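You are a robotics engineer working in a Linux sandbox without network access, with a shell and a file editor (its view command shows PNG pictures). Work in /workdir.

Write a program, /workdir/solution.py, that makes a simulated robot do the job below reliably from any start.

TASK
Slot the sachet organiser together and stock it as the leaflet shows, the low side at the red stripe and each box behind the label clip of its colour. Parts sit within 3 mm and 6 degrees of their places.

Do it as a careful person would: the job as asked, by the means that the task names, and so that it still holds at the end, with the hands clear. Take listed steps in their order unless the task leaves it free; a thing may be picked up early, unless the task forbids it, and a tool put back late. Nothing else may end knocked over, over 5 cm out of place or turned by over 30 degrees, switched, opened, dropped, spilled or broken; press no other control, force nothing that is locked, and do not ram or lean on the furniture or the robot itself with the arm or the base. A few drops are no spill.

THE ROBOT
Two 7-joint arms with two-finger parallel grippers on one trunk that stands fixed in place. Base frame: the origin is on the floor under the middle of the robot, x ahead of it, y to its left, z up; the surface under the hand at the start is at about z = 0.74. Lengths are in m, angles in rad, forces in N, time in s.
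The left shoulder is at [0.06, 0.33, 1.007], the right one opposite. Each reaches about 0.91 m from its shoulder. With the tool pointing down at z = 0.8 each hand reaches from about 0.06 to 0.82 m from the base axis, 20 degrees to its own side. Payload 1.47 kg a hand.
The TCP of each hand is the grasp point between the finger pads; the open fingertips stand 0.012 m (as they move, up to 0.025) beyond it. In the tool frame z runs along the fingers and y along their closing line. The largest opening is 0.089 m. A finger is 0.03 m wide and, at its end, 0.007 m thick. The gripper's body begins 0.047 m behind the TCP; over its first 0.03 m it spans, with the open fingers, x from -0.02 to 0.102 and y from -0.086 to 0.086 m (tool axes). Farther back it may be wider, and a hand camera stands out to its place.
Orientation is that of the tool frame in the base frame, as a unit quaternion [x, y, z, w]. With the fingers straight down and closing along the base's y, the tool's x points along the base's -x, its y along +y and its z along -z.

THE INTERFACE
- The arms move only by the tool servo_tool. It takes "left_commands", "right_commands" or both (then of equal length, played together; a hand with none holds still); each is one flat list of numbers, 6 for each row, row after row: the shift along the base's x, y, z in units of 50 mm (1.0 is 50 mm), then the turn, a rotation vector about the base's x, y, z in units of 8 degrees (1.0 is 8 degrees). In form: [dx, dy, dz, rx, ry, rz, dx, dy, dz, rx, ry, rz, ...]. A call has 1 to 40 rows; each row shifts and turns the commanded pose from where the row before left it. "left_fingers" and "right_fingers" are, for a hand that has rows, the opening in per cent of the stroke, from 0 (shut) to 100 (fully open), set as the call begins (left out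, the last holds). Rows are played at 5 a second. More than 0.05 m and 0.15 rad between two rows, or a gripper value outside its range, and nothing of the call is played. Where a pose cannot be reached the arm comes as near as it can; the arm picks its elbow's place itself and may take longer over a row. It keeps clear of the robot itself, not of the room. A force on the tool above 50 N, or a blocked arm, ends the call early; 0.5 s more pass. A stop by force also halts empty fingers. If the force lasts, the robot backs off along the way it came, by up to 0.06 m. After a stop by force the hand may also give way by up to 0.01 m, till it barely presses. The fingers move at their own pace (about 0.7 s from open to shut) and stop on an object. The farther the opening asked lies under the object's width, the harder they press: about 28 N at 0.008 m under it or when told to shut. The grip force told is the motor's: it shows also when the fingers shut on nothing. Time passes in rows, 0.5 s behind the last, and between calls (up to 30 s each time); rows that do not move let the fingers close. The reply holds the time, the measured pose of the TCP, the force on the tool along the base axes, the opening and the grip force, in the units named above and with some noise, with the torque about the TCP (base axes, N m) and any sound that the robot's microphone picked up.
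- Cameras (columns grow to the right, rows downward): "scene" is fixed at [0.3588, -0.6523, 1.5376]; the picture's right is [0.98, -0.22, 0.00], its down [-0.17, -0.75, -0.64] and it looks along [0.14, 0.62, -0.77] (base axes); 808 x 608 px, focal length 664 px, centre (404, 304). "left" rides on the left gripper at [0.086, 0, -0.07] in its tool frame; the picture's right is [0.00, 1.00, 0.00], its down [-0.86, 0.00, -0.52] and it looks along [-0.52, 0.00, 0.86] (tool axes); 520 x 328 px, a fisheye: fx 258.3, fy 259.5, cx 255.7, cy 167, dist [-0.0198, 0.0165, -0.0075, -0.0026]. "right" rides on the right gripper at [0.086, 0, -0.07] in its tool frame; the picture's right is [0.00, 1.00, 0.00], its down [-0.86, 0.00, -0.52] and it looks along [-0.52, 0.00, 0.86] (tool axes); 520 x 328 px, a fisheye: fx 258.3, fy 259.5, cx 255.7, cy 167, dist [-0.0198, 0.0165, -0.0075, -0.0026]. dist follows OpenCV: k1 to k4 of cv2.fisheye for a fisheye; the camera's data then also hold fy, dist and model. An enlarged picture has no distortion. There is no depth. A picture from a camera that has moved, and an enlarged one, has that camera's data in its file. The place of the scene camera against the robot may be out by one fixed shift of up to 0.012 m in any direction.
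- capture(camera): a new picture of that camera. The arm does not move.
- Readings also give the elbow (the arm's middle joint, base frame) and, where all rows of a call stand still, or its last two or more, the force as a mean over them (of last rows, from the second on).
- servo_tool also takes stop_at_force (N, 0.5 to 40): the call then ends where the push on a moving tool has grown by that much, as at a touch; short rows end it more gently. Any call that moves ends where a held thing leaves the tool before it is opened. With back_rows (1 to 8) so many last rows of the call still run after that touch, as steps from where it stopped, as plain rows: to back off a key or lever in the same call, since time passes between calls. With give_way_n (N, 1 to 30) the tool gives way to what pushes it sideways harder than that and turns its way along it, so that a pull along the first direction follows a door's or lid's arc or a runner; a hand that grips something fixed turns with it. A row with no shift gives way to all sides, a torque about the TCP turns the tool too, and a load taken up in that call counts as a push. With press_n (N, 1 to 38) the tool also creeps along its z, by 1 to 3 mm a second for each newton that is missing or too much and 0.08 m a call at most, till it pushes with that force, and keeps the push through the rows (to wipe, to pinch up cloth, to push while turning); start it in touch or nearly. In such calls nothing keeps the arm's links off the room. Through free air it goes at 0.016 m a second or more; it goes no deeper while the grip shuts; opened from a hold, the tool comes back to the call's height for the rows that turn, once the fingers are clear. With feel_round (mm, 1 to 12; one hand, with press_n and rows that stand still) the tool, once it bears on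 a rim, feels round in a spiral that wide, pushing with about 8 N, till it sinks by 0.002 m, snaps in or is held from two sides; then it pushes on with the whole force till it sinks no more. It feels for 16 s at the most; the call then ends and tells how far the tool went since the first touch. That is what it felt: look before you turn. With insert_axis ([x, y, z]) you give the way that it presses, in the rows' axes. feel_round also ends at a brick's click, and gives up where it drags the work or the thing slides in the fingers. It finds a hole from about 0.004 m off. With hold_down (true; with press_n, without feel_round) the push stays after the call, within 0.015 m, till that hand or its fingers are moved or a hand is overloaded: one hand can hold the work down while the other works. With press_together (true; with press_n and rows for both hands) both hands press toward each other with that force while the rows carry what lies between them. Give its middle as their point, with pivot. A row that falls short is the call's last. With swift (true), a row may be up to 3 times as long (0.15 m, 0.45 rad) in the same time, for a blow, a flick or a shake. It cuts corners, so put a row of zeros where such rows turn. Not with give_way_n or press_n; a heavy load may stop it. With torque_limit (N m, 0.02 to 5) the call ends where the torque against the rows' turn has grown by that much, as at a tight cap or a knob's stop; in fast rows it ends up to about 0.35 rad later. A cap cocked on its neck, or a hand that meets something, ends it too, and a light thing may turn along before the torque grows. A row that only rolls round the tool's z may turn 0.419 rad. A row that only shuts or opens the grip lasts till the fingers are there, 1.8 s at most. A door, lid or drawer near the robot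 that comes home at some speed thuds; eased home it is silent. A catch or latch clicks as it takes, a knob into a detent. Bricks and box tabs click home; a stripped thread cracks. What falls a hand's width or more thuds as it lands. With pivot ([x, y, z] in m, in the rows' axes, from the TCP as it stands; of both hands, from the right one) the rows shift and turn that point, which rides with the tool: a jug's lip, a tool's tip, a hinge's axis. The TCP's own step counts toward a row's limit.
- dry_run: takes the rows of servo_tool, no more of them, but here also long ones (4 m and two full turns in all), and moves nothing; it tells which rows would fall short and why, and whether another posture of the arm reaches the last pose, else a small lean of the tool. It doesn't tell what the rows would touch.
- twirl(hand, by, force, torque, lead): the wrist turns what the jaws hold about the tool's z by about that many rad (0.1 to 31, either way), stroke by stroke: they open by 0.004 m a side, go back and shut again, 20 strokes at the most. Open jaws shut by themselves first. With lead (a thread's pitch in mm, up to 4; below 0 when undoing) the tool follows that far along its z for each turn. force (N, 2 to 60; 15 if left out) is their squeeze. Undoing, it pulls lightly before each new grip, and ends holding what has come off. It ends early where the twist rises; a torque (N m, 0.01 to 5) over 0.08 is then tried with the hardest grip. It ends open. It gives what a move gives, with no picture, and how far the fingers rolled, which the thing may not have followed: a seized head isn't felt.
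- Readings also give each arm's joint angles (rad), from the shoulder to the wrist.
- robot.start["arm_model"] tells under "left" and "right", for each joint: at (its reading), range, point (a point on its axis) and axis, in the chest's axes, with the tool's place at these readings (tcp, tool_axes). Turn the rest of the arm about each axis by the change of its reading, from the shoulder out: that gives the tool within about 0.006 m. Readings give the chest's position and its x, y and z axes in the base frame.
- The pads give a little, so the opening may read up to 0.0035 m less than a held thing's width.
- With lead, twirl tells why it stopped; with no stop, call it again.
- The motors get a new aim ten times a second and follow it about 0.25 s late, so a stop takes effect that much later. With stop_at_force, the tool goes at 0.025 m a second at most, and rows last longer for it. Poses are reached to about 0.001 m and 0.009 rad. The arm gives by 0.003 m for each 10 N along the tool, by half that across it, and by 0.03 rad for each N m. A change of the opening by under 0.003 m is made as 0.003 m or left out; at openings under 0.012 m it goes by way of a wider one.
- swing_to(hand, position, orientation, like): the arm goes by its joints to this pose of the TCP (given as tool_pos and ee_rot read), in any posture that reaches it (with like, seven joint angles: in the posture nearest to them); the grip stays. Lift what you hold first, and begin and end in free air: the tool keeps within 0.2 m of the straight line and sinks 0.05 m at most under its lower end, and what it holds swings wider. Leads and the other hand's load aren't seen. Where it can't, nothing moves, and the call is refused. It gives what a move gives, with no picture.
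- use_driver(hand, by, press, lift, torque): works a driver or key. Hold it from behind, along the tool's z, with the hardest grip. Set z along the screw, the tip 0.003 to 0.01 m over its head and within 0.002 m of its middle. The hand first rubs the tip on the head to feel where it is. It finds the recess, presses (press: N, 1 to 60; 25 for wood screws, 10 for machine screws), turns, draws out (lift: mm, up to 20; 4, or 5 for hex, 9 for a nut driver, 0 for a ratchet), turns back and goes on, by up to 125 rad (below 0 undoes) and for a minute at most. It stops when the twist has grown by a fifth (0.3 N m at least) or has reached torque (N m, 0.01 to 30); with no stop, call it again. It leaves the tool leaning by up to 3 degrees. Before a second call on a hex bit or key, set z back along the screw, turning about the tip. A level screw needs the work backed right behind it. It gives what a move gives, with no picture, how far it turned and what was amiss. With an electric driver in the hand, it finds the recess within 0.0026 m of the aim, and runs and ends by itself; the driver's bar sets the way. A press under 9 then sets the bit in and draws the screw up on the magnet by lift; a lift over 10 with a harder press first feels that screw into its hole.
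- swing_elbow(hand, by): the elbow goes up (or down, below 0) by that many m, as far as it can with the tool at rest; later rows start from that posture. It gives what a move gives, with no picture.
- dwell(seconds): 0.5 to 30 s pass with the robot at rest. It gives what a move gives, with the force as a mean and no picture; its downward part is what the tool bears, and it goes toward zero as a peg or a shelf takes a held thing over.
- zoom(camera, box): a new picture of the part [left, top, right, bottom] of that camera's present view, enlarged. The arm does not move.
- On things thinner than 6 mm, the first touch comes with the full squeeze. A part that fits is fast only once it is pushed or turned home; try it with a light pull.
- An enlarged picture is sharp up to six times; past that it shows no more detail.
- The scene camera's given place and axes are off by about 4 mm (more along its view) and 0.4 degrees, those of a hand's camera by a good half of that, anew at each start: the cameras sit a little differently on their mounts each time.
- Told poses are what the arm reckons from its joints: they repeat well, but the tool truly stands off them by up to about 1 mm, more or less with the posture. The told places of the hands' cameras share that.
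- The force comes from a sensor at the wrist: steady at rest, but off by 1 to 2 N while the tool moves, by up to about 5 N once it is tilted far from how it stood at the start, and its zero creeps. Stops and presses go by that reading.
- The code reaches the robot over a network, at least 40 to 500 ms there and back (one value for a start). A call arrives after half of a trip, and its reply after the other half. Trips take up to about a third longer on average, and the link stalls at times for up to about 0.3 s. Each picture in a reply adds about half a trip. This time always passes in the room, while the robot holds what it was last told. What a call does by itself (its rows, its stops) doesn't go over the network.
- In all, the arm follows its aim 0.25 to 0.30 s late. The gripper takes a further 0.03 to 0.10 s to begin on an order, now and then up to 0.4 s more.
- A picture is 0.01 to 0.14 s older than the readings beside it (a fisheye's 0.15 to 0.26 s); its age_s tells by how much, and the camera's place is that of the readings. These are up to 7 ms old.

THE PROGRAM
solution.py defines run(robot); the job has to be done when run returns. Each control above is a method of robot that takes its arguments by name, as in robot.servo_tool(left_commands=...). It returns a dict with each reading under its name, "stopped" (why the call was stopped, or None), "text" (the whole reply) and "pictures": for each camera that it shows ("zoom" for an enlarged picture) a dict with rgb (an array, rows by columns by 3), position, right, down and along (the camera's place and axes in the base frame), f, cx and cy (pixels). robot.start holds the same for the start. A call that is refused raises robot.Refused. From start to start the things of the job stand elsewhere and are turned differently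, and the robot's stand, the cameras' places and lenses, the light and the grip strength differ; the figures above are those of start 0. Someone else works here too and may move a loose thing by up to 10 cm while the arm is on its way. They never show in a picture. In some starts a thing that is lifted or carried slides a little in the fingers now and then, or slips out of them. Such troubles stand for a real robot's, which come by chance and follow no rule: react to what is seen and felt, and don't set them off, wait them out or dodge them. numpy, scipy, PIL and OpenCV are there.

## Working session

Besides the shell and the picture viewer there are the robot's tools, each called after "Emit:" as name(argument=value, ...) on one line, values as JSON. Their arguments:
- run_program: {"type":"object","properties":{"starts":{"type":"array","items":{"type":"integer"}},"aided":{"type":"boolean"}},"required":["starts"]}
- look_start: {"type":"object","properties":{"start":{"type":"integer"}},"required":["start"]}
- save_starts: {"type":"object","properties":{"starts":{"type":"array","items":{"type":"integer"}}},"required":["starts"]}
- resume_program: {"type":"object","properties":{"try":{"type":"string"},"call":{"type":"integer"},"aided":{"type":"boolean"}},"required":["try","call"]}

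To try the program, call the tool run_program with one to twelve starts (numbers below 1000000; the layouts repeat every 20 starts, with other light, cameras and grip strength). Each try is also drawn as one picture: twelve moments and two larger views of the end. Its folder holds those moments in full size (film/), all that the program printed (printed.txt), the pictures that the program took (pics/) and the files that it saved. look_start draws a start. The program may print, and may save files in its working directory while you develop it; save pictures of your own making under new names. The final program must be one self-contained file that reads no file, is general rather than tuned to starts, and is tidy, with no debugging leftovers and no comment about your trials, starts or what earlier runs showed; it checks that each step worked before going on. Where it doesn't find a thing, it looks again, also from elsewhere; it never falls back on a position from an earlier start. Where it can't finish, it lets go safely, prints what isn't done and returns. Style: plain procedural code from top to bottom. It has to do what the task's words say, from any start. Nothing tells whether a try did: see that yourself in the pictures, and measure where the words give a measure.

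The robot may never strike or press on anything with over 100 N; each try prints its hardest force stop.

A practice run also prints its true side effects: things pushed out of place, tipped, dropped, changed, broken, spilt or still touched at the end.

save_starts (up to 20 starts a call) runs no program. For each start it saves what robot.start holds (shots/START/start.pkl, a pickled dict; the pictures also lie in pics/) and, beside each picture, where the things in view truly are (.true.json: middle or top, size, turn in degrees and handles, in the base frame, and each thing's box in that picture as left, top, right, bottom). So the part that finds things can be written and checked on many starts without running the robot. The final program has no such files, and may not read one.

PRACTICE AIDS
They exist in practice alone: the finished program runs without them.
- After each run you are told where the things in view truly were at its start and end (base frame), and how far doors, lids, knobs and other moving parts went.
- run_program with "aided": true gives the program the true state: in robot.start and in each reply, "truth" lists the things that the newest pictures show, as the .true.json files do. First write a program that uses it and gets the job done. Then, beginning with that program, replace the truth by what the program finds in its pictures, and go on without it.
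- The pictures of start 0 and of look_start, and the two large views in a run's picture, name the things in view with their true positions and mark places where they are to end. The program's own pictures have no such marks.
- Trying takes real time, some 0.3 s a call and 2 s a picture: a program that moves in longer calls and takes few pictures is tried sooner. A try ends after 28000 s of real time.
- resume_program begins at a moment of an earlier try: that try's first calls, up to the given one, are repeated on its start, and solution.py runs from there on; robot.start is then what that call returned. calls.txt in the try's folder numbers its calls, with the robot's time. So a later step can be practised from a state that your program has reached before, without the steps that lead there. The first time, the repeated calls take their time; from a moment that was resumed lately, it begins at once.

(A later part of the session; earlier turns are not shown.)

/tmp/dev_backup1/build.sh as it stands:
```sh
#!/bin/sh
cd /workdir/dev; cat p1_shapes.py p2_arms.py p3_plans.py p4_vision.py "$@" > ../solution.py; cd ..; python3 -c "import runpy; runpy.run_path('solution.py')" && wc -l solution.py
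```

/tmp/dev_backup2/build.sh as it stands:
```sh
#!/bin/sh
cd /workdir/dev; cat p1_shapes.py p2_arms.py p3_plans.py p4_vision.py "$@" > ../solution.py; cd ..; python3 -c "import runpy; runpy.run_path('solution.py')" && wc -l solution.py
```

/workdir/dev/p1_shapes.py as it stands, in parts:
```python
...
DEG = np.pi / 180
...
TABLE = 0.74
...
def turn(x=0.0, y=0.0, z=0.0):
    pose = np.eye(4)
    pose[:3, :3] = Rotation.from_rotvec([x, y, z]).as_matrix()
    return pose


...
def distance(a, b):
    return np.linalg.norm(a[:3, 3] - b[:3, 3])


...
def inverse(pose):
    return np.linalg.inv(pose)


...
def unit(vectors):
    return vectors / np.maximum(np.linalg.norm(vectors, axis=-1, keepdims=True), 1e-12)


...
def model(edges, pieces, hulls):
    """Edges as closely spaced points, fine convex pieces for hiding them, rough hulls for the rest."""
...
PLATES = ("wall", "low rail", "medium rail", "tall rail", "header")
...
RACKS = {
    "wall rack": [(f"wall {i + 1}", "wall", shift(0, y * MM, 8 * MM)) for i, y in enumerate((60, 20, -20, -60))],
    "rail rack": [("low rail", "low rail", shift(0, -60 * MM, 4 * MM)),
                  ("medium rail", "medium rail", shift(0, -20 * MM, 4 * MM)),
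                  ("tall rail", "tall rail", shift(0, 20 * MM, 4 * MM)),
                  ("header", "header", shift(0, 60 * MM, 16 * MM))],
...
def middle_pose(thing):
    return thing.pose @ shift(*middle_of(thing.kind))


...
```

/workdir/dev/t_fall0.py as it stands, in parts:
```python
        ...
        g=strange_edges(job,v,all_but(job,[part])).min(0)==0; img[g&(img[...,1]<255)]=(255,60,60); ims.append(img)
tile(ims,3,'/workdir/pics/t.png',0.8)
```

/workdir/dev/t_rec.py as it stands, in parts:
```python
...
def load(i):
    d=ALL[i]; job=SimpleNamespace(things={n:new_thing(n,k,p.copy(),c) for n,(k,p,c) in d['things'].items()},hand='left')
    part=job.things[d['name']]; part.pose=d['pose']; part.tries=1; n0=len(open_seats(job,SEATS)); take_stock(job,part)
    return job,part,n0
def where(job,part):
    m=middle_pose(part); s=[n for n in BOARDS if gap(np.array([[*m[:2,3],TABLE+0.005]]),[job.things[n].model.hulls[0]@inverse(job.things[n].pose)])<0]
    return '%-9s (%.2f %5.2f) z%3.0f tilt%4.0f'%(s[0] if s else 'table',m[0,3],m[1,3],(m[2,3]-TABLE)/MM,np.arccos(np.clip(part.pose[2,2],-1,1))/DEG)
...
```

```bash
cd /workdir; cat /tmp/r[01].txt | sort -n | cut -c1-150
```

```text
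  0 L1  wall 1      wall rack (0.53 -0.15) z 46 tilt  40 OK 7D
  1 L1  wall 1      table     (0.50 -0.14) z 49 tilt  92 OK 16H
  2 L1  wall 2      wall rack (0.59 -0.22) z 63 tilt  17 STUCK 
  3 L1  wall 2      base      (0.62 -0.07) z 17 tilt  91 OK 15H
  4 L1  wall 3      wall rack (0.55 -0.14) z 18 tilt  90 OK 15H
  5 L1  wall 3      base      (0.57 -0.04) z 16 tilt  90 OK wall2:0 15H wall2:0
  6 L1  wall 4      wall rack (0.58 -0.16) z 18 tilt  90 OK 15H
  7 L1  wall 4      table     (0.53 -0.12) z 15 tilt 117 LOOP brown:0 yello:0 yello:0 yello:0 yello:0 yello:0 yello:0 yello:0 yello:0 yello:0 yello:0 
  8 L1  tall rail   table     (0.47 -0.15) z 71 tilt  87 OK 18H
  9 L1  tall rail   rail rack (0.51  0.26) z 59 tilt   1 OK 0D
 10 L1  medium rail rail rack (0.45  0.26) z 42 tilt  45 STUCK green:0 green:4
 11 L1  medium rail table     (0.45  0.14) z 22 tilt  90 OK 14H
 12 L1  low rail    rail rack (0.43  0.24) z 21 tilt  90 OK 15H
 13 L1  low rail    rail rack (0.42  0.26) z 18 tilt  90 OK 15H
 14 L1  red clip    base      (0.51 -0.00) z 20 tilt  90 OK lowra:0 mediu:0 tallr:0 wall3:0 12T wall3:0 tallr:0 mediu:0 lowra:0 brown:2 yello:1 bluec:
 15 L1  red clip    base      (0.45 -0.05) z 20 tilt  90 OK lowra:0 mediu:0 tallr:0 wall4:0 41T wall4:0 tallr:0 mediu:0 lowra:0 20T brown:2 yello:1 bl
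 16 L1  brown clip  base      (0.55  0.02) z 20 tilt  90 OK redcl:0 lowra:0 mediu:0 42T mediu:0 lowra:0 20T yello:1 redcl:1 1D
 17 L1  brown clip  table     (0.41 -0.15) z 17 tilt  90 OK 6D
 18 L1  yellow clip base      (0.42  0.01) z 31 tilt  90 OK redcl:0 brown:0 lowra:0 mediu:0 39T mediu:0 lowra:0 6D redcl:1 brown:1
 19 L1  yellow clip table     (0.35  0.00) z  6 tilt  90 OK 51T 18T bluec:1 1D
 20 L1  blue clip   table     (0.36  0.11) z 12 tilt  44 OK 11T 1D
 21 L1  blue clip   base      (0.51 -0.00) z 25 tilt   0 OK redcl:0 brown:0 yello:0 lowra:1 mediu:0 5T mediu:0 lowra:0 yello:1 brown:1 pinkc:1 redcl:1
 22 L1  pink clip   table     (0.39  0.10) z 11 tilt   0 OK 1D
 23 L1  pink clip   base      (0.42 -0.01) z 25 tilt 180 OK yello:0 bluec:0 redcl:0 brown:0 lowra:0 mediu:0 tallr:0 wall1:0 47T wall1:0 tallr:0 mediu:
 24 L1  green clip  table     (0.40  0.18) z 11 tilt   0 OK 7D
 25 L1  green clip  table     (0.35  0.17) z 11 tilt   0 OK 1D
 26 L1  header      rail rack (0.49  0.23) z 21 tilt  94 OK 16H
 27 L1  header      table     (0.53  0.09) z 12 tilt  81 STUCK 
 28 L1  brown box   table     (0.48 -0.20) z 27 tilt  95 OK yello:0 19T blueb:1 1D
 29 L1  brown box   table     (0.31 -0.31) z 20 tilt  90 OK 6D
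 30 L1  blue box    table     (0.57  0.12) z 20 tilt  90 OK 18T 1D
 31 L1  blue box    table     (0.33  0.59) z 28 tilt  90 OK 14T 1D
 32 L1  yellow box  table     (0.31 -0.16) z 28 tilt  90 OK 13T 1D
 33 L1  yellow box  table     (0.42 -0.16) z 56 tilt   0 OK 1D
 34 L1  pink box    table     (0.34  0.37) z 37 tilt   0 OK redbo:3 4D
 35 L1  pink box    table     (0.36  0.20) z 20 tilt  90 OK 9D
 36 L1  red box     table     (0.43 -0.33) z 37 tilt   0 OK 3D
 37 L1  red box     table     (0.47 -0.34) z 37 tilt   0 OK 3D
 38 L1  green box   table     (0.35  0.29) z 28 tilt  90 OK 47T 15T 3D
 39 L1  green box   table     (0.47  0.12) z 37 tilt   0 OK 3D
 40 L2  wall 1      wall rack (0.58 -0.33) z 18 tilt  90 STUCK redcl:1
 41 L2  wall 1      wall rack (0.61 -0.34) z 18 tilt  90 STUCK 
 42 L2  wall 4      wall rack (0.56 -0.34) z 52 tilt  76 OK 24H
 43 L2  wall 4      wall rack (0.61 -0.39) z 65 tilt   1 STUCK 
 44 L2  wall 2      table     (0.60 -0.27) z 11 tilt  90 STUCK 
 45 L2  wall 2      wall rack (0.60 -0.38) z 18 tilt  90 STUCK 
 46 L2  wall 3      table     (0.56 -0.30) z 16 tilt  79 STUCK 
 47 L2  wall 3      wall rack (0.60 -0.41) z 18 tilt  90 OK 15H
 48 L2  tall rail   base      (0.57 -0.01) z 97 tilt  34 OK 2D
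 49 L2  tall rail   rail rack (0.62  0.18) z 53 tilt  34 OK 21H
 50 L2  medium rail rail rack (0.55  0.18) z 39 tilt  51 STUCK 
 51 L2  medium rail rail rack (0.55  0.19) z 39 tilt  53 STUCK 
 52 L2  low rail    table     (0.42  0.05) z 10 tilt 108 OK 18H
 53 L2  low rail    table     (0.45  0.06) z 50 tilt 102 OK 16H
 54 L2  pink clip   table     (0.38  0.00) z 11 tilt   0 OK redcl:1 bluec:1 1D
 55 L2  pink clip   table     (0.38 -0.16) z 11 tilt 180 OK 63T 6D
 56 L2  red clip    table     (0.39 -0.18) z 11 tilt 180 OK yello:9 61T 22T bluec:1 green:1 1D
 57 L2  red clip    table     (0.38 -0.10) z  6 tilt  90 LOOP 49T 49T 49T 49T 49T 49T 49T 49T 49T 49T 49T 49T 49T 49T 49T 49T 49T 49T 49T 49T 49T 49T 
 58 L2  blue clip   table     (0.38 -0.02) z  6 tilt  90 OK 51T 16T yello:1 1D
 59 L2  blue clip   base      (0.48 -0.09) z 25 tilt   0 OK redcl:0 pinkc:0 lowra:0 mediu:0 2T mediu:0 lowra:0 1D yello:1 redcl:1
 60 L2  yellow clip table     (0.37 -0.17) z  6 tilt  90 OK 49T 17T 1D
 61 L2  yellow clip table     (0.38 -0.21) z  6 tilt  90 STUCK green:1 brown:0
 62 L2  green clip  table     (0.41  0.01) z 17 tilt  27 OK 2D
 63 L2  green clip  table     (0.36 -0.05) z 11 tilt   0 OK 1D
 64 L2  brown clip  table     (0.34 -0.11) z 11 tilt   0 OK 1D
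 65 L2  brown clip  table     (0.33 -0.09) z  6 tilt  90 OK 21T 1D
 66 L2  header      table     (0.64  0.03) z 14 tilt  97 OK 16H
 67 L2  header      rail rack (0.55  0.12) z 21 tilt  94 OK 14H
 68 L2  yellow box  table     (0.31 -0.45) z 28 tilt  90 OK 14T 1D
 69 L2  yellow box  table     (0.25 -0.34) z 28 tilt  90 OK 12T brown:0 blueb:1 1D
 70 L2  blue box    table     (0.42  0.37) z 56 tilt   0 OK 1D
 71 L2  blue box    table     (0.50  0.14) z 31 tilt  86 OK 48T 6D
 72 L2  brown box   table     (0.51 -0.48) z 28 tilt  90 OK 46T 13T 1D
 73 L2  brown box   base      (0.43 -0.06) z 87 tilt 107 OK 10D
 74 L2  red box     table     (0.44 -0.35) z 28 tilt  90 OK 17T 3D
 75 L2  red box     table     (0.31 -0.08) z 20 tilt  90 OK 46T 20T 3D
 76 L2  pink box    table     (0.42  0.27) z 37 tilt   0 OK green:3 3D
 77 L2  pink box    table     (0.39  0.20) z 37 tilt   0 OK green:6 3D
 78 L2  green box   table     (0.36  0.03) z 20 tilt  90 OK 23T 3D
 79 L2  green box   table     (0.37  0.15) z 37 tilt   0 OK 3D
 80 L3  wall 1      table     (0.43 -0.12) z 18 tilt  91 OK 19H
 81 L3  wall 1      base      (0.53 -0.05) z 16 tilt  90 OK 15H
 82 L3  wall 2      wall rack (0.47 -0.21) z 18 tilt  90 STUCK redcl:1 yello:0
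 83 L3  wall 2      base      (0.51 -0.10) z 17 tilt  92 OK 15H
 84 L3  wall 3      base      (0.47 -0.08) z 16 tilt  90 OK 15H
 85 L3  wall 3      wall rack (0.48 -0.23) z 18 tilt  90 STUCK 
 86 L3  wall 4      wall rack (0.49 -0.17) z 18 tilt  90 OK 15H
 87 L3  wall 4      table     (0.48 -0.33) z 12 tilt 103 OK brown:0 15H
 88 L3  tall rail   rail rack (0.52  0.31) z 57 tilt  19 OK 5D
 89 L3  tall rail   rail rack (0.49  0.35) z 50 tilt  42 OK 27H
 90 L3  medium rail table     (0.46  0.18) z 14 tilt  88 OK 15H
 91 L3  medium rail rail rack (0.50  0.28) z 18 tilt  90 OK 15H
 92 L3  low rail    rail rack (0.41  0.34) z 18 tilt  90 OK 16H
 93 L3  low rail    rail rack (0.47  0.33) z 18 tilt  90 OK 16H
 94 L3  red clip    table     (0.35 -0.03) z  6 tilt  90 OK 57T 17T yello:1 brown:1 green:1 1D
 95 L3  red clip    table     (0.33 -0.12) z  6 tilt  90 OK 58T 17T brown:1 yello:1 green:1 0D
 96 L3  yellow clip table     (0.31  0.01) z 11 tilt 180 OK 54T 17T brown:1 green:1 1D
 97 L3  yellow clip base      (0.54 -0.05) z 27 tilt 150 OK redcl:0 lowra:1 mediu:0 tallr:0 wall3:0 wall4:0 42T wall3:0 wall4:0 tallr:0 mediu:0 lowra:
 98 L3  brown clip  table     (0.39 -0.03) z 11 tilt 180 OK 57T 7D
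100 L3  green clip  base      (0.53  0.10) z 20 tilt  90 OK brown:0 redcl:0 yello:0 lowra:1 mediu:0 tallr:0 wall2:0 52T wall2:0 tallr:0 mediu:0 lowra:
102 L3  pink clip   table     (0.38 -0.01) z  6 tilt  90 OK 49T 18T 0D
104 L3  blue clip   table     (0.44  0.09) z 11 tilt   0 OK 4D
106 L3  header      base      (0.53  0.08) z 88 tilt 110 OK 15H
108 L3  brown box   table     (0.38  0.16) z 20 tilt  90 OK 7D
110 L3  blue box    table     (0.29  0.15) z 20 tilt  90 OK 10D
112 L3  yellow box  table     (0.32 -0.19) z 56 tilt   0 OK 1D
114 L3  pink box    table     (0.25  0.34) z 28 tilt  90 OK 15T green:3 redbo:3 3D
116 L3  green box   table     (0.32  0.32) z 28 tilt  90 OK 47T 16T redbo:3 3D
118 L3  red box     table     (0.34 -0.36) z 28 tilt  90 OK 17T 3D
120 L4  wall 1      table     (0.61 -0.18) z 18 tilt  91 OK 20H
122 L4  wall 2      table     (0.68 -0.20) z 18 tilt  92 OK 15H
124 L4  wall 3      table     (0.70 -0.19) z 18 tilt  92 OK 15H
126 L4  wall 4      table     (0.72 -0.39) z  9 tilt 105 OK 18H
128 L4  tall rail   rail rack (0.66  0.32) z 53 tilt  35 STUCK 
130 L4  medium rail table     (0.64  0.12) z 10 tilt  77 OK 16H
132 L4  low rail    rail rack (0.63  0.32) z 18 tilt  90 OK 15H
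134 L4  pink clip   base      (0.65  0.04) z 20 tilt  90 OK lowra:1 mediu:0 tallr:0 wall3:0 wall4:1 9T wall3:1 wall4:1 tallr:0 mediu:0 lowra:1 redcl:2
136 L4  red clip    table     (0.52 -0.12) z  6 tilt  90 OK 22T 1D
138 L4  brown clip  table     (0.49 -0.08) z 11 tilt   0 OK green:1 yello:1 1D
140 L4  green clip  table     (0.48 -0.05) z  6 tilt  90 OK 49T 17T 1D
142 L4  yellow clip base      (0.58  0.03) z 20 tilt  90 OK pinkc:1 redcl:1 brown:0 green:1 lowra:1 mediu:0 tallr:0 wall3:0 wall4:1 9T wall3:1 wall4:1
144 L4  blue clip   base      (0.59  0.06) z 20 tilt  90 OK yello:0 pinkc:1 redcl:1 brown:0 green:1 lowra:1 mediu:0 tallr:0 wall4:1 13T wall4:1 tallr:
146 L4  header      rail rack (0.70  0.27) z 21 tilt  94 OK 16H
148 L4  yellow box  table     (0.81  0.02) z 20 tilt  90 OK 49T 12T blueb:1 brown:1 1D
150 L4  blue box    table     (0.55  0.28) z 28 tilt  90 OK 18T 1D
152 L4  brown box   table     (0.55 -0.62) z 20 tilt  90 OK 46T 10D
154 L4  green box   table     (0.51  0.23) z 37 tilt   0 OK 5D
156 L4  red box     table     (0.52 -0.39) z 37 tilt   0 OK 5D
158 L4  pink box    table     (0.58  0.13) z 26 tilt  80 OK 48T 22T 5D
160 L5  wall 1      table     (0.52 -0.10) z 11 tilt  81 OK 27H
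162 L5  wall 2      table     (0.48 -0.11) z 13 tilt  97 STUCK 
164 L5  wall 3      base      (0.58  0.02) z 16 tilt  90 OK wall2:0 15H wall2:0
166 L5  wall 4      table     (0.45 -0.34) z 11 tilt 108 STUCK 
168 L5  tall rail   rail rack (0.49  0.28) z 56 tilt  77 OK 12D
170 L5  medium rail rail rack (0.43  0.37) z 40 tilt  48 STUCK pinkb:0
172 L5  low rail    rail rack (0.43  0.37) z 18 tilt  90 OK 16H
174 L5  pink clip   table     (0.25  0.18) z  6 tilt  90 OK 17T redcl:1 1D
176 L5  red clip    table     (0.43 -0.06) z 11 tilt   0 OK 1D
178 L5  yellow clip table     (0.30 -0.03) z  6 tilt  90 OK 18T brown:1 green:1 1D
180 L5  brown clip  table     (0.43  0.02) z 11 tilt   0 OK 11T 1D
```

```bash
cd /workdir; pkill -f t_rec.py; cat > dev/t_show.py <<'EOF'
import sys; A3=sys.argv[1:]; sys.argv=sys.argv[:1]
exec(open('/workdir/dev/t_rec.py').read())
def render(job,part,extra=(),size=300,span=0.2,az=0,el=55):
    c=middle_pose(part)[:3,3]; R=(turn(z=az*DEG)@turn(y=el*DEG))[:3,:3]; cam=np.array([-R[:,1],-R[:,2],R[:,0]])
    u,v=np.meshgrid(*[np.linspace(-span,span,size)]*2); O=c+u[...,None]*cam[0]+v[...,None]*cam[1]; d=cam[2]
    depth=(TABLE-O[...,2])/d[2]; img=np.full((size,size,3),225.)
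    for t in list(job.things.values())+list(extra):
        if distance(t.pose,part.pose)>0.45: continue
        col=np.array((255,60,60) if t is part else (60,90,255) if t.name=='g' else (200,150,80) if t.kind in RACKS else (110,110,110) if t.kind=='base' else (250,250,250) if t.kind in PLATES else (90,200,90))
        for H in t.model.hulls@inverse(t.pose):
            r=H[:,:3]@d+1e-9; s=-(O@H[:,:3].T+H[:,3])/r; en=np.where(r<0,s,-9); lv=np.where(r>0,s,9).min(2); f=en.argmax(2); en=en.max(2)
            m=(en<lv)&(en<depth); depth[m]=en[m]; img[m]=col*(0.62+0.36*(H[f[m],:3]@unit(np.array([-.5,.35,.8]))))[:,None]
    return img.astype(np.uint8)
if A3:
    ims=[]
    for i in map(int,A3):
        job,part,_=load(i); im=render(job,part,az=15,span=0.16,size=240); cv2.putText(im,'%d %s'%(i,part.name),(3,14),0,0.45,(0,0,0),1); ims.append(im)
    while len(ims)%5: ims.append(ims[0]*0)
    cv2.imwrite('/workdir/pics/t.png',np.vstack([np.hstack(ims[i:i+5]) for i in range(0,len(ims),5)])[...,::-1])
EOF
python3 dev/t_show.py 2 7 10 27 40 41 43 44 45 46 50 51 82 85 128 162 166 170 57 61
```

```text
(no output)
```

View /workdir/pics/t.png

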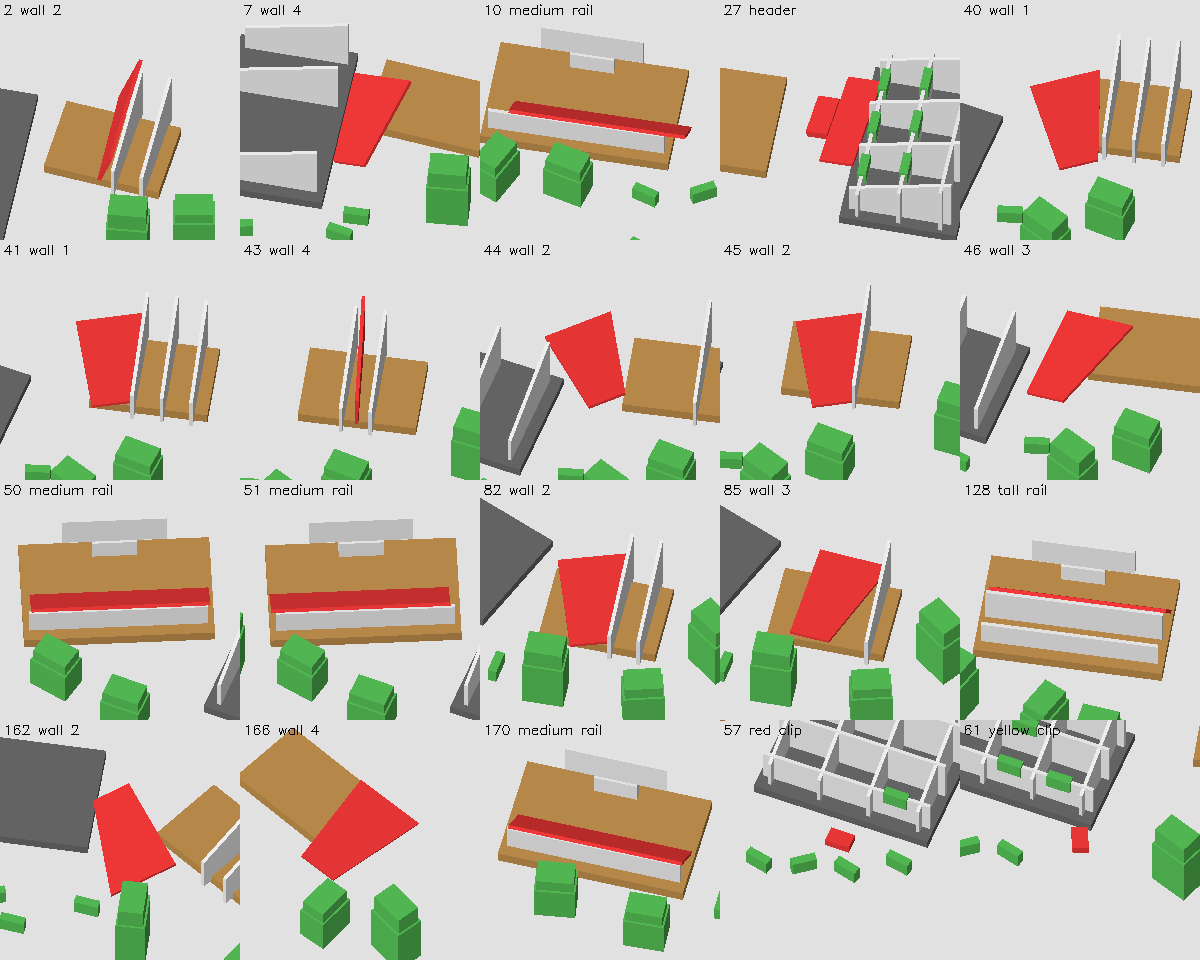

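```bash
cd /workdir; ls; ls dev; wc -l dev/p*.py; cat dev/build.sh
```

```text
dev
pics
runs
shots
solution.py
start0
basic.py
build.sh
cfg.py
data.py
dbg.py
meas.py
p1_shapes.py
p2_arms.py
p3_plans.py
p4_vision.py
p4b_fallen.py
p5_job.py
sets.py
sum.py
sum2.py
t_box.py
t_cal.py
t_cal2.py
t_cal3.py
t_col.py
t_drop.py
t_fall.py
t_fall0.py
t_find.py
t_insp.py
t_lie.py
t_nb.py
t_plan.py
t_rec.py
t_show.py
t_syn.py
t_true.py
tile.py
truth.py
vis.py
x1.py
x2.py
x3.py
x4.py
x5.py
x6.py
x7.py
  354 dev/p1_shapes.py
  184 dev/p2_arms.py
  257 dev/p3_plans.py
  364 dev/p4_vision.py
  130 dev/p4b_fallen.py
  380 dev/p5_job.py
 1669 total
#!/bin/sh
cd /workdir/dev; cat p1_shapes.py p2_arms.py p3_plans.py p4_vision.py p4b_fallen.py "$@" > ../solution.py; cd ..; python3 -c "import runpy; runpy.run_path('solution.py')" && wc -l solution.py
```

```bash
cd /workdir; cat dev/p1*.py dev/p2*.py
```

```text
"""Slots the sachet organiser together and stocks it, in the order of its leaflet.

Every thing is a small 3D model whose edges are fitted to pictures from the hand cameras.
Poses are 4 x 4 matrices in the robot's base frame. A model's origin is the middle of its
underside, its x runs along it and the fingers normally close along its y.
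"""
from functools import cache
from itertools import product
from types import SimpleNamespace

import cv2
import numpy as np
from scipy.spatial import ConvexHull, cKDTree
from scipy.spatial.transform import Rotation

MM = 0.001
DEG = np.pi / 180
HANDS = ("left", "right")
TABLE = 0.74


# ---------------------------------------------------------------- poses

def shift(x=0.0, y=0.0, z=0.0):
    pose = np.eye(4)
    pose[:3, 3] = x, y, z
    return pose


def turn(x=0.0, y=0.0, z=0.0):
    pose = np.eye(4)
    pose[:3, :3] = Rotation.from_rotvec([x, y, z]).as_matrix()
    return pose


def nudges(steps):
    """The poses for rows of a shift (first three numbers) and a turn (last three)."""
    poses = np.tile(np.eye(4), (len(steps), 1, 1))
    poses[:, :3, 3], poses[:, :3, :3] = steps[:, :3], Rotation.from_rotvec(steps[:, 3:]).as_matrix()
    return poses


def nudge(step):
    return nudges(np.array([step]))[0]


def difference(a, b):
    """The nudge that takes pose a to pose b, in a's own axes."""
    between = inverse(a) @ b
    return np.r_[between[:3, 3], Rotation.from_matrix(between[:3, :3]).as_rotvec()]


def distance(a, b):
    return np.linalg.norm(a[:3, 3] - b[:3, 3])


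def near(a, b, reach, degrees):
    step = difference(a, b)
    return np.linalg.norm(step[:3]) < reach and np.linalg.norm(step[3:]) < degrees * DEG


def inverse(pose):
    return np.linalg.inv(pose)


def apply(pose, points):
    return points @ pose[:3, :3].T + pose[:3, 3]


def unit(vectors):
    return vectors / np.maximum(np.linalg.norm(vectors, axis=-1, keepdims=True), 1e-12)


def heading(pose):
    return np.arctan2(pose[1, 0], pose[0, 0])


def wrap(angle):
    return (angle + np.pi) % (2 * np.pi) - np.pi


def pointing_down(yaw, lean=0.0):
    """Fingers down with the camera on the side of yaw; a positive lean raises the camera."""
    return turn(z=yaw) @ turn(x=np.pi) @ turn(y=lean)


# ---------------------------------------------------------------- models (drawn in mm)

SLOTS_X = (-106.5, -35.5, 35.5, 106.5)
CELLS_X = (-71.0, 0.0, 71.0)
RAILS_Y = (-57.0, 0.0, 57.0)
RAIL_HEIGHTS = (50.0, 68.0, 86.0)
BASE_TOP = 14.0
TAB = 8.0
RECESS = 5.0
CLIP_SLOT, HEADER_SLOT = 13.0, 22.0
BOXES = {"short box": (55, 74.4, 8), "tall box": (81, 112, 5)}


def block(x, y, z):
    return np.array([(i, j, k) for i in x for j in y for k in z], float)


def planes_of(corners):
    """The faces of a convex solid as rows (normal, offset), padded to eight; inside is negative."""
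    faces = np.unique(np.round(ConvexHull(corners).equations, 6) + 0.0, axis=0)
    return np.resize(faces, (8, 4))


def model(edges, pieces, hulls):
    """Edges as closely spaced points, fine convex pieces for hiding them, rough hulls for the rest."""
    points, directions = [], []
    for a, b in np.array(edges, float):
        length = np.linalg.norm(b - a)
        count = max(2, int(length / 3))
        if length > 2.5:
            points += [a + (b - a) * t for t in np.linspace(1.2 / length, 1 - 1.2 / length, count)]
            directions += [(b - a) / length] * count
    return SimpleNamespace(
        points=np.array(points) * MM, directions=np.array(directions),
        pieces=np.array([planes_of(piece * MM) for piece in pieces]),
        hulls=np.array([planes_of(hull * MM) for hull in hulls]),
        corners=np.concatenate(hulls) * MM)


def outline(x, y, z, corner=0.0):
    """The straight sides of a level rectangle with rounded corners."""
    return ([[(x[0] + corner, j, z), (x[1] - corner, j, z)] for j in y]
            + [[(i, y[0] + corner, z), (i, y[1] - corner, z)] for i in x])


def block_edges(corners):
    return [[corners[i], corners[i + step]] for step in (1, 2, 4) for i in range(8) if not i & step]


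def prism_edges(ring, half):
    """The edges of a ring of (x, z) points drawn out along y."""
    edges = [[(x, -half, z), (x, half, z)] for x, z in ring]
    for (x0, z0), (x1, z1) in zip(ring, ring[1:] + ring[:1]):
        edges += [[(x0, y, z0), (x1, y, z1)] for y in (-half, half)]
    return np.array(edges)


def plate_model(under, over, hull):
    """A 5 mm plate between two profiles of (x, z) points, both drawn from left to right."""
    ring = under + over[::-1]
    cuts = sorted({x for x, _ in ring})
    pieces = []
    for left, right in zip(cuts, cuts[1:]):
        pieces.append(np.array([
            (x, y, np.interp(x, *np.transpose(profile)))
            for x in (left + 0.01, right - 0.01) for y in (-2.5, 2.5) for profile in (under, over)]))
    return model(prism_edges(ring, 2.5), pieces, [np.array([(x, y, z) for x, z in hull for y in (-2.5, 2.5)], float)])


def notch(x, width, floor, rim):
    """Profile points of a notch with a 2 mm lead-in; rim gives the edge's height at an x."""
    a, b = x - width / 2, x + width / 2
    lead = 2 * np.sign(floor - rim(x))
    return [(a - 2, rim(a - 2)), (a, rim(a) + lead), (a, floor),
            (b, floor), (b, rim(b) + lead), (b + 2, rim(b + 2))]


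def wall_top(x):
    return TAB + 68 + x * 18 / 57


def wall_model():
    under = [(-70, TAB), (-40, TAB), (-40, 1.5), (-38.5, 0), (38.5, 0), (40, 1.5), (40, TAB), (70, TAB)]
    over = [(-70, wall_top(-70) - 2), (-68, wall_top(-68))]
    for x, height in zip(RAILS_Y, RAIL_HEIGHTS):
        over += notch(x, 6, TAB + height / 2 - 0.5, wall_top)
    over += [(68, wall_top(68)), (70, wall_top(70) - 2)]
    return plate_model(under, over, [(-70, 0), (70, 0), (70, wall_top(68)), (-70, wall_top(-70))])


def rail_model(height, recesses, width):
    under, over = [(-120, 2), (-118, 0)], [(-120, height - 2), (-118, height)]
    for x in SLOTS_X:
        under += notch(x, 6, height / 2 + 0.5, lambda _: 0)
    for x in recesses:
        over += notch(x, width, height - RECESS, lambda _: height)
    under += [(118, 0), (120, 2)]
    over += [(118, height), (120, height - 2)]
    return plate_model(under, over, [(-120, 0), (120, 0), (120, height), (-120, height)])


def blocks_model(*blocks):
    return model([edge for corners in blocks for edge in block_edges(corners)], blocks, blocks)


def slotted_clip_model():
    ring = [(-6, 0), (-3, 0), (-3, CLIP_SLOT), (3, CLIP_SLOT), (3, 0), (6, 0), (6, 22), (-6, 22)]
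    pieces = [block((-17, 17), y, z) for y, z in (((-6, -3), (0, 22)), ((3, 6), (0, 22)), ((-6, 6), (CLIP_SLOT, 22)))]
    return model(prism_edges(ring, 17)[..., [1, 0, 2]], pieces, [block((-17, 17), (-6, 6), (0, 22))])


def box_model(body, height, rows):
    """A carton with rows of sachets standing out of it, each with a white seam on top."""
    solids = [block((-28, 28), (-20, 20), (0, body)), block((-25.5, 25.5), (-17, 17), (body, height))]
    tops = [[(-25.5, y, height), (25.5, y, height)] for y in np.linspace(-16.5, 16.5, rows)]
    return model(block_edges(solids[0]) + outline((-25.5, 25.5), (-17, 17), height)[2:] + tops, solids, solids)


def board_model(length, width, height, slots, marks=()):
    """A board whose slots, given as (x, y, half length, half width), have a 1.5 mm lead-in."""
    x, y = (-length / 2, length / 2), (-width / 2, width / 2)
    edges = outline(x, y, height, 6) + list(marks)
    for (i, j, a, b), lead in product(slots, (0, 1.5)):
        edges += outline((i - a - lead, i + a + lead), (j - b - lead, j + b + lead), height - 1.5 + lead)
    return model(edges, [block(x, y, (0, height - 1.5))], [block(x, y, (0, height))])


def fingertip(opening):
    """How far the fingertips stand beyond the TCP; they move out as the fingers close."""
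    return np.sqrt((55 * MM) ** 2 - (opening / 2 - 9 * MM) ** 2) - 30 * MM


@cache
def gripper_model(opening):
    """The gripper in its tool frame, for an opening in whole mm."""
    pad, tip = opening / 2, fingertip(opening * MM) / MM
    linkage = [(0, -90), (0, tip - 44), (53 + 0.39 * opening, tip - 64 - 0.18 * opening), (pad + 20, tip - 44)]
    finger = [block((-16, 16), (pad, pad + 7), (tip - 42, tip)),
              block((-9, 9), (pad, pad + 13.5), (tip - 46, tip - 8)),
              np.array([(x, y, z) for x in (-17, 17) for y, z in linkage])]
    rest = [block((-30, 30), (-52, 52), (-150, -49)), block((30, 104), (-17, 17), (-125, -62)),
            block((-58, -30), (-22, 22), (-125, -82)), block((-50, 50), (-50, 50), (-260, -150))]
    return blocks_model(*finger, *[corners * (1, -1, 1) for corners in finger], *rest)


def pads_model(opening):
    """The two edges of each open finger pad that stand out against the table, in the tool frame."""
    pad, tip = opening / 2 / MM, fingertip(opening) / MM
    edges = [[(-12, y, tip - 1.4), (10, y, tip - 1.4)] for y in (-pad, pad)]
    edges += [[(-14.65, y, tip - 5), (-14.65, y, tip - 32)] for y in (-pad, pad)]
    palm = [block((-19, 19), (-pad, pad), (-75, -60))]
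    return model(edges, palm, palm)


MODELS = {
    "base": board_model(250, 160, BASE_TOP, [(x, 0, 2.9, 40.4) for x in SLOTS_X],
                        outline((-100, 100), (-78, -72), BASE_TOP)[1:]),
    "wall rack": board_model(110, 160, 16, [(0, y, 40.6, 3.1) for y in (-60, -20, 20, 60)]),
    "rail rack": board_model(256, 156, 16, [(0, y, 120.6, 3.1) for y in (-60, -20, 20)]),
    "wall": wall_model(),
    "low rail": rail_model(RAIL_HEIGHTS[0], CELLS_X, 35.4),
    "medium rail": rail_model(RAIL_HEIGHTS[1], CELLS_X, 35.4),
    "tall rail": rail_model(RAIL_HEIGHTS[2], (0,), 61.4),
    "header": blocks_model(block((-30, 30), (-6, 6), (0, 30)), block((-70, 70), (-2.5, 2.5), (30, 77))),
    "clip": blocks_model(block((-17, 17), (-6, 6), (0, 22))),
    **{kind: box_model(*sizes) for kind, sizes in BOXES.items()},
}

PLATES = ("wall", "low rail", "medium rail", "tall rail", "header")

# What the two racks hold, and where.
RACKS = {
    "wall rack": [(f"wall {i + 1}", "wall", shift(0, y * MM, 8 * MM)) for i, y in enumerate((60, 20, -20, -60))],
    "rail rack": [("low rail", "low rail", shift(0, -60 * MM, 4 * MM)),
                  ("medium rail", "medium rail", shift(0, -20 * MM, 4 * MM)),
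                  ("tall rail", "tall rail", shift(0, 20 * MM, 4 * MM)),
                  ("header", "header", shift(0, 60 * MM, 16 * MM))],
}

# The leaflet's plan, left to right as seen from the red stripe.
FRONT_ROW = ("green", "red", "pink")
BACK_ROW = ("brown", "blue", "yellow")


def leaflet():
    """The leaflet's steps, each with the seats on the base that it fills."""
    def seat(x, y, z):
        return shift(x * MM, y * MM, (BASE_TOP + z) * MM)

    rows = list(zip((FRONT_ROW, BACK_ROW), RAILS_Y, RAIL_HEIGHTS))
    return [
        {f"slot {i + 1}": seat(x, 0, -TAB) @ turn(z=np.pi / 2) for i, x in enumerate(SLOTS_X)},
        *[{f"{size} rail": seat(0, y, 0)} for size, y in zip(("tall", "medium", "low"), RAILS_Y[::-1])],
        {f"{colour} clip": seat(x, y, height - RECESS - CLIP_SLOT)
         for colours, y, height in rows for colour, x in zip(colours, CELLS_X)},
        {"header": seat(0, RAILS_Y[2], RAIL_HEIGHTS[2] - RECESS - HEADER_SLOT)},
        *[{f"{colour} box": seat(x, y + RAILS_Y[2] / 2, 0) for colour, x in zip(colours, CELLS_X)}
          for colours, y, _ in rows[::-1]],
    ]


STEPS = leaflet()
SEATS = {name: seat for step in STEPS for name, seat in step.items()}


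def new_thing(name, kind, pose, carrier=None):
    return SimpleNamespace(name=name, kind=kind, model=MODELS[kind], pose=pose, carrier=carrier,
                           tries=0, misses=[], checked=False)


def placed(thing, pose):
    return SimpleNamespace(**{**vars(thing), "pose": pose})


def load_of(job, name):
    return [thing for thing in job.things.values() if thing.carrier == name]


def seated(job, name):
    """The part that is in the seat of this name, if any."""
    goal = job.things["base"].pose @ SEATS[name]
    return next((part for part in load_of(job, "base") if distance(part.pose, goal) < 0.1 * MM), None)


def open_seats(job, names):
    return [name for name in names if not seated(job, name)]


def strays_of(job):
    """The parts that are on the base, but not in a seat."""
    names = [part.name for name in SEATS if (part := seated(job, name))]
    return [part for part in load_of(job, "base") if part.name not in names]


def goals_for(job, name):
    """The poses in which a part fills a seat: a wall has just one, the others may be either way round."""
    goal = job.things["base"].pose @ SEATS[name]
    return [goal, goal @ turn(z=np.pi)] if name in job.things else [goal]


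def all_but(job, things):
    return [other for other in job.things.values() if all(other.name != thing.name for thing in things)]


def corners_of(thing):
    return apply(thing.pose, thing.model.corners)


def middle_of(kind):
    corners = MODELS[kind].corners
    return (corners.min(0) + corners.max(0)) / 2


def middle_pose(thing):
    return thing.pose @ shift(*middle_of(thing.kind))


def over_base(job, part):
    x, y = (inverse(job.things["base"].pose) @ middle_pose(part))[:2, 3]
    return abs(x) < 125 * MM and abs(y) < 80 * MM


def rests(kind):
    """The poses in which a kind of part can rest on a level top, with its middle over the origin."""
    tips = [turn(), turn(x=np.pi / 2), turn(x=-np.pi / 2)]
    tips += [] if kind in PLATES else [turn(y=np.pi / 2), turn(y=-np.pi / 2), turn(x=np.pi)]
    centred = [tip @ shift(*-middle_of(kind)) for tip in tips]
    return [shift(z=-apply(pose, MODELS[kind].corners)[:, 2].min()) @ pose for pose in centred]


# ---------------------------------------------------------------- the arms

SHOULDERS = {"left": np.array([0.06, 0.33, 1.007]), "right": np.array([0.06, -0.33, 1.007])}
SIDES = {"left": 1, "right": -1}
OTHER = {"left": "right", "right": "left"}
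UPPER_ARM, UPPER_ARM_KINK = np.hypot(0.293, 0.0525), np.arctan2(0.0525, 0.293)
FOREARM, FOREARM_KINK = np.hypot(0.3425, 0.0775), np.arctan2(0.0775, 0.3425)
WRIST_OFFSET, WRIST_TO_TCP = 0.076, 0.2468
LONGEST_SPAN = 0.644
STROKE = 0.089

# How far over the tallest thing the TCP stays in a straight move, and in a swing, which may sag on its way.
MOVE_ROOM, SWING_ROOM = 0.06, 0.105


def dot(a, b):
    return np.sum(a * b, -1)


def angle_about(axis, a, b):
    return np.arctan2(dot(np.cross(a, b), axis), dot(a, b))


def posture(hand, tools):
    """Joint angles with the elbow on top, and the span from shoulder to wrist, for tool poses."""
    side, along = tools[..., :3, 0], tools[..., :3, 2]
    wrist = tools[..., :3, 3] - WRIST_TO_TCP * along - SHOULDERS[hand]
    forearm = unit(wrist * (1, 1, 0))
    for _ in range(6):
        offset = unit(forearm - along * dot(forearm, along)[..., None])
        x, y, z = np.moveaxis(wrist - WRIST_OFFSET * offset, -1, 0)
        azimuth, span = np.arctan2(y, x), np.sqrt(x * x + y * y + z * z)
        bend = np.arccos(np.clip((span ** 2 - UPPER_ARM ** 2 - FOREARM ** 2) / (2 * UPPER_ARM * FOREARM), -1, 1))
        lift = (np.arctan2(np.hypot(x, y), z) - UPPER_ARM_KINK
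                - np.arctan2(FOREARM * np.sin(bend), UPPER_ARM + FOREARM * np.cos(bend)))
        elbow = bend + UPPER_ARM_KINK + FOREARM_KINK
        level = np.sin(lift + elbow)
        forearm = np.stack([level * np.cos(azimuth), level * np.sin(azimuth), np.cos(lift + elbow)], -1)
    across = np.stack([-np.sin(azimuth), np.cos(azimuth), 0 * azimuth], -1)
    mirror = -SIDES[hand]
    return np.stack([mirror * azimuth, lift, 0 * lift, elbow,
                     mirror * angle_about(forearm, across, np.cross(forearm, along)),
                     np.arccos(np.clip(dot(forearm, along), -1, 1)),
                     mirror * angle_about(along, offset, side)], -1), span


def strain(hand, tools):
    """How near tool poses come to the arm's limits: 0 is easy, over 1 is out of reach."""
    angles, span = posture(hand, tools)
    joints = np.abs(np.moveaxis(angles, -1, 0))
    limits = [(span, 0.58, LONGEST_SPAN), (span, 0.26, 0.17), (joints[0], 1.3, 2.0), (joints[4], 1.2, 2.6),
              (joints[5], 0.7, 0.3), (joints[5], 2.3, 2.8), (joints[6], 2.3, 2.9)]
    return np.max([np.maximum((value - easy) / (limit - easy), 0) for value, easy, limit in limits], 0)


def eased(hand, tool, about=None):
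    """The pose, tipped outward about the TCP or another place by as few degrees as bring it within reach."""
    pivot = shift(*(tool if about is None else about)[:3, 3])
    axis = np.cross(unit((tool[:3, 3] - SHOULDERS[hand]) * (1, 1, 0)), (0, 0, 1))
    tools = pivot @ nudges(np.outer(np.linspace(0, 40 * DEG, 21), np.r_[0, 0, 0, axis])) @ inverse(pivot) @ tool
    return tools[np.argmin(np.maximum(posture(hand, tools)[1], 0.63))]


def tool_pose(job, hand):
    pose = shift(*job.reply[f"{hand}_tool_pos"])
    pose[:3, :3] = Rotation.from_quat(job.reply[f"{hand}_ee_rot"]).as_matrix()
    return pose


def opening_of(job, hand):
    return job.reply[f"{hand}_width"]


def follow(job, hand, path, opening=None, force=None):
    """Goes along the poses in straight rows, or until it feels the force; tells whether it got there.

    A move that feels its way starts from the measured pose, which takes out the arm's standing error.
    """
    rows = []
    for start, goal in zip([tool_pose(job, hand) if force else job.aims[hand], *path], path):
        way = goal[:3, 3] - start[:3, 3]
        twist = Rotation.from_matrix(goal[:3, :3] @ start[:3, :3].T).as_rotvec()
        count = int(max(np.linalg.norm(way) / 0.04, np.linalg.norm(twist) / 0.14)) + 1
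        rows += [np.r_[way / 0.05, twist / (8 * DEG)] / count] * count
    options = {} if force is None else {"stop_at_force": force}
    if opening is not None:
        options[f"{hand}_fingers"] = float(np.clip(100 * opening / STROKE, 0, 100))
    for first in range(0, len(rows), 40):
        job.reply = job.robot.servo_tool(**{f"{hand}_commands": np.ravel(rows[first:first + 40]).tolist()}, **options)
        if job.reply["stopped"]:
            break
    arrived = not job.reply["stopped"] and distance(tool_pose(job, hand), path[-1]) < 10 * MM
    job.aims[hand] = path[-1] if arrived else tool_pose(job, hand)
    return arrived


def move(job, hand, goal, opening=None, force=None):
    return follow(job, hand, [goal], opening, force)


def set_fingers(job, hand, opening):
    move(job, hand, job.aims[hand], opening)


def press(job, hand, depth=0.0, **options):
    """Lets the tool creep down, with time enough for the depth, until it bears on something."""
    rows = int(np.clip(8 + depth / (2.5 * MM), 8, 40))
    job.reply = job.robot.servo_tool(**{f"{hand}_commands": [0] * 6 * rows}, insert_axis=[0, 0, -1], **options)
    job.aims[hand] = tool_pose(job, hand)


def swing(job, hand, goal):
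    """Goes to the goal by the joints, which also puts the elbow back on top."""
    angles = np.clip(posture(hand, goal)[0], -3.05, 3.05)
    try:
        job.reply = job.robot.swing_to(hand=hand, position=goal[:3, 3].tolist(), like=angles.tolist(),
                                       orientation=Rotation.from_matrix(goal[:3, :3]).as_quat().tolist())
    except job.robot.Refused:
        return follow(job, hand, glide(hand, job.aims[hand], goal))
    job.aims[hand] = tool_pose(job, hand) if job.reply["stopped"] else goal
    return not job.reply["stopped"]


def glide(hand, start, goal):
    """A straight path between two poses that turns the way round that the wrist allows."""
    spin = wrap(heading(goal @ inverse(start)))
    paths = []
    for angle in (spin, spin - 2 * np.pi * np.sign(spin)):
        rest = difference(start, turn(z=-angle) @ goal)[3:]
        count = int(max(distance(start, goal) / 0.035, (abs(angle) + np.linalg.norm(rest)) / 0.12)) + 1
        path = np.array([turn(z=t * angle) @ start @ turn(*t * rest) for t in np.arange(1, count + 1) / count])
        path[:, :3, 3] = np.linspace(start[:3, 3], goal[:3, 3], count + 1)[1:]
        paths.append([eased(hand, pose) for pose in path[:-1]] + [goal])
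    return min(paths, key=lambda path: np.abs(np.diff(posture(hand, np.array([start, *path]))[0][:, 6])).sum())


def skyline(job):
    """The height of the tallest thing that stands on the table."""
    return max(corners_of(thing)[:, 2].max() for thing in job.things.values() if thing.carrier not in HANDS)


def at_height(pose, z):
    return shift(z=max(z - pose[2, 3], 0)) @ pose


def rise(job, hand):
    """Takes an empty hand straight up out from between things, and on to a height for a swing."""
    start, clear = job.aims[hand], skyline(job) + SWING_ROOM
    if start[2, 3] < clear - 5 * MM:
        follow(job, hand, [at_height(start, min(start[2, 3] + 0.04, clear)), eased(hand, at_height(start, clear))])


def park(job, hand):
    rest = shift(0.25, 0.62 * SIDES[hand], 1.08) @ pointing_down(SIDES[hand])
    if distance(job.aims[hand], rest) > 0.02:
        rise(job, hand)
        swing(job, hand, rest)


def go_to(job, hand, goal):
    """Brings an empty hand over everything to the goal or above it, with the other arm out of the way."""
    park(job, OTHER[hand])
    job.hand = hand
    rise(job, hand)
    high, low = (eased(hand, at_height(goal, skyline(job) + room)) for room in (SWING_ROOM, MOVE_ROOM))
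    if swing(job, hand, high) and distance(high, low) > 0.01:
        move(job, hand, low)


def carry(job, hand, part, grip, goal):
    """Lifts the held part just over everything and brings the tool to the goal or above it."""
    hanging = np.vstack([apply(inverse(grip), part.model.corners), gripper_model(round(STROKE / MM)).corners])
    start, floor = job.aims[hand], skyline(job) + 0.015

    def lifted(pose):
        for _ in range(3):
            pose = eased(hand, shift(z=max(floor - apply(pose, hanging)[:, 2].min(), 0)) @ pose)
        return pose

    top = lifted(start)
    straight = shift(z=min(top[2, 3] - start[2, 3], 0.03)) @ start
    return follow(job, hand, [straight, top, *map(lifted, glide(hand, top, lifted(goal)))])
```

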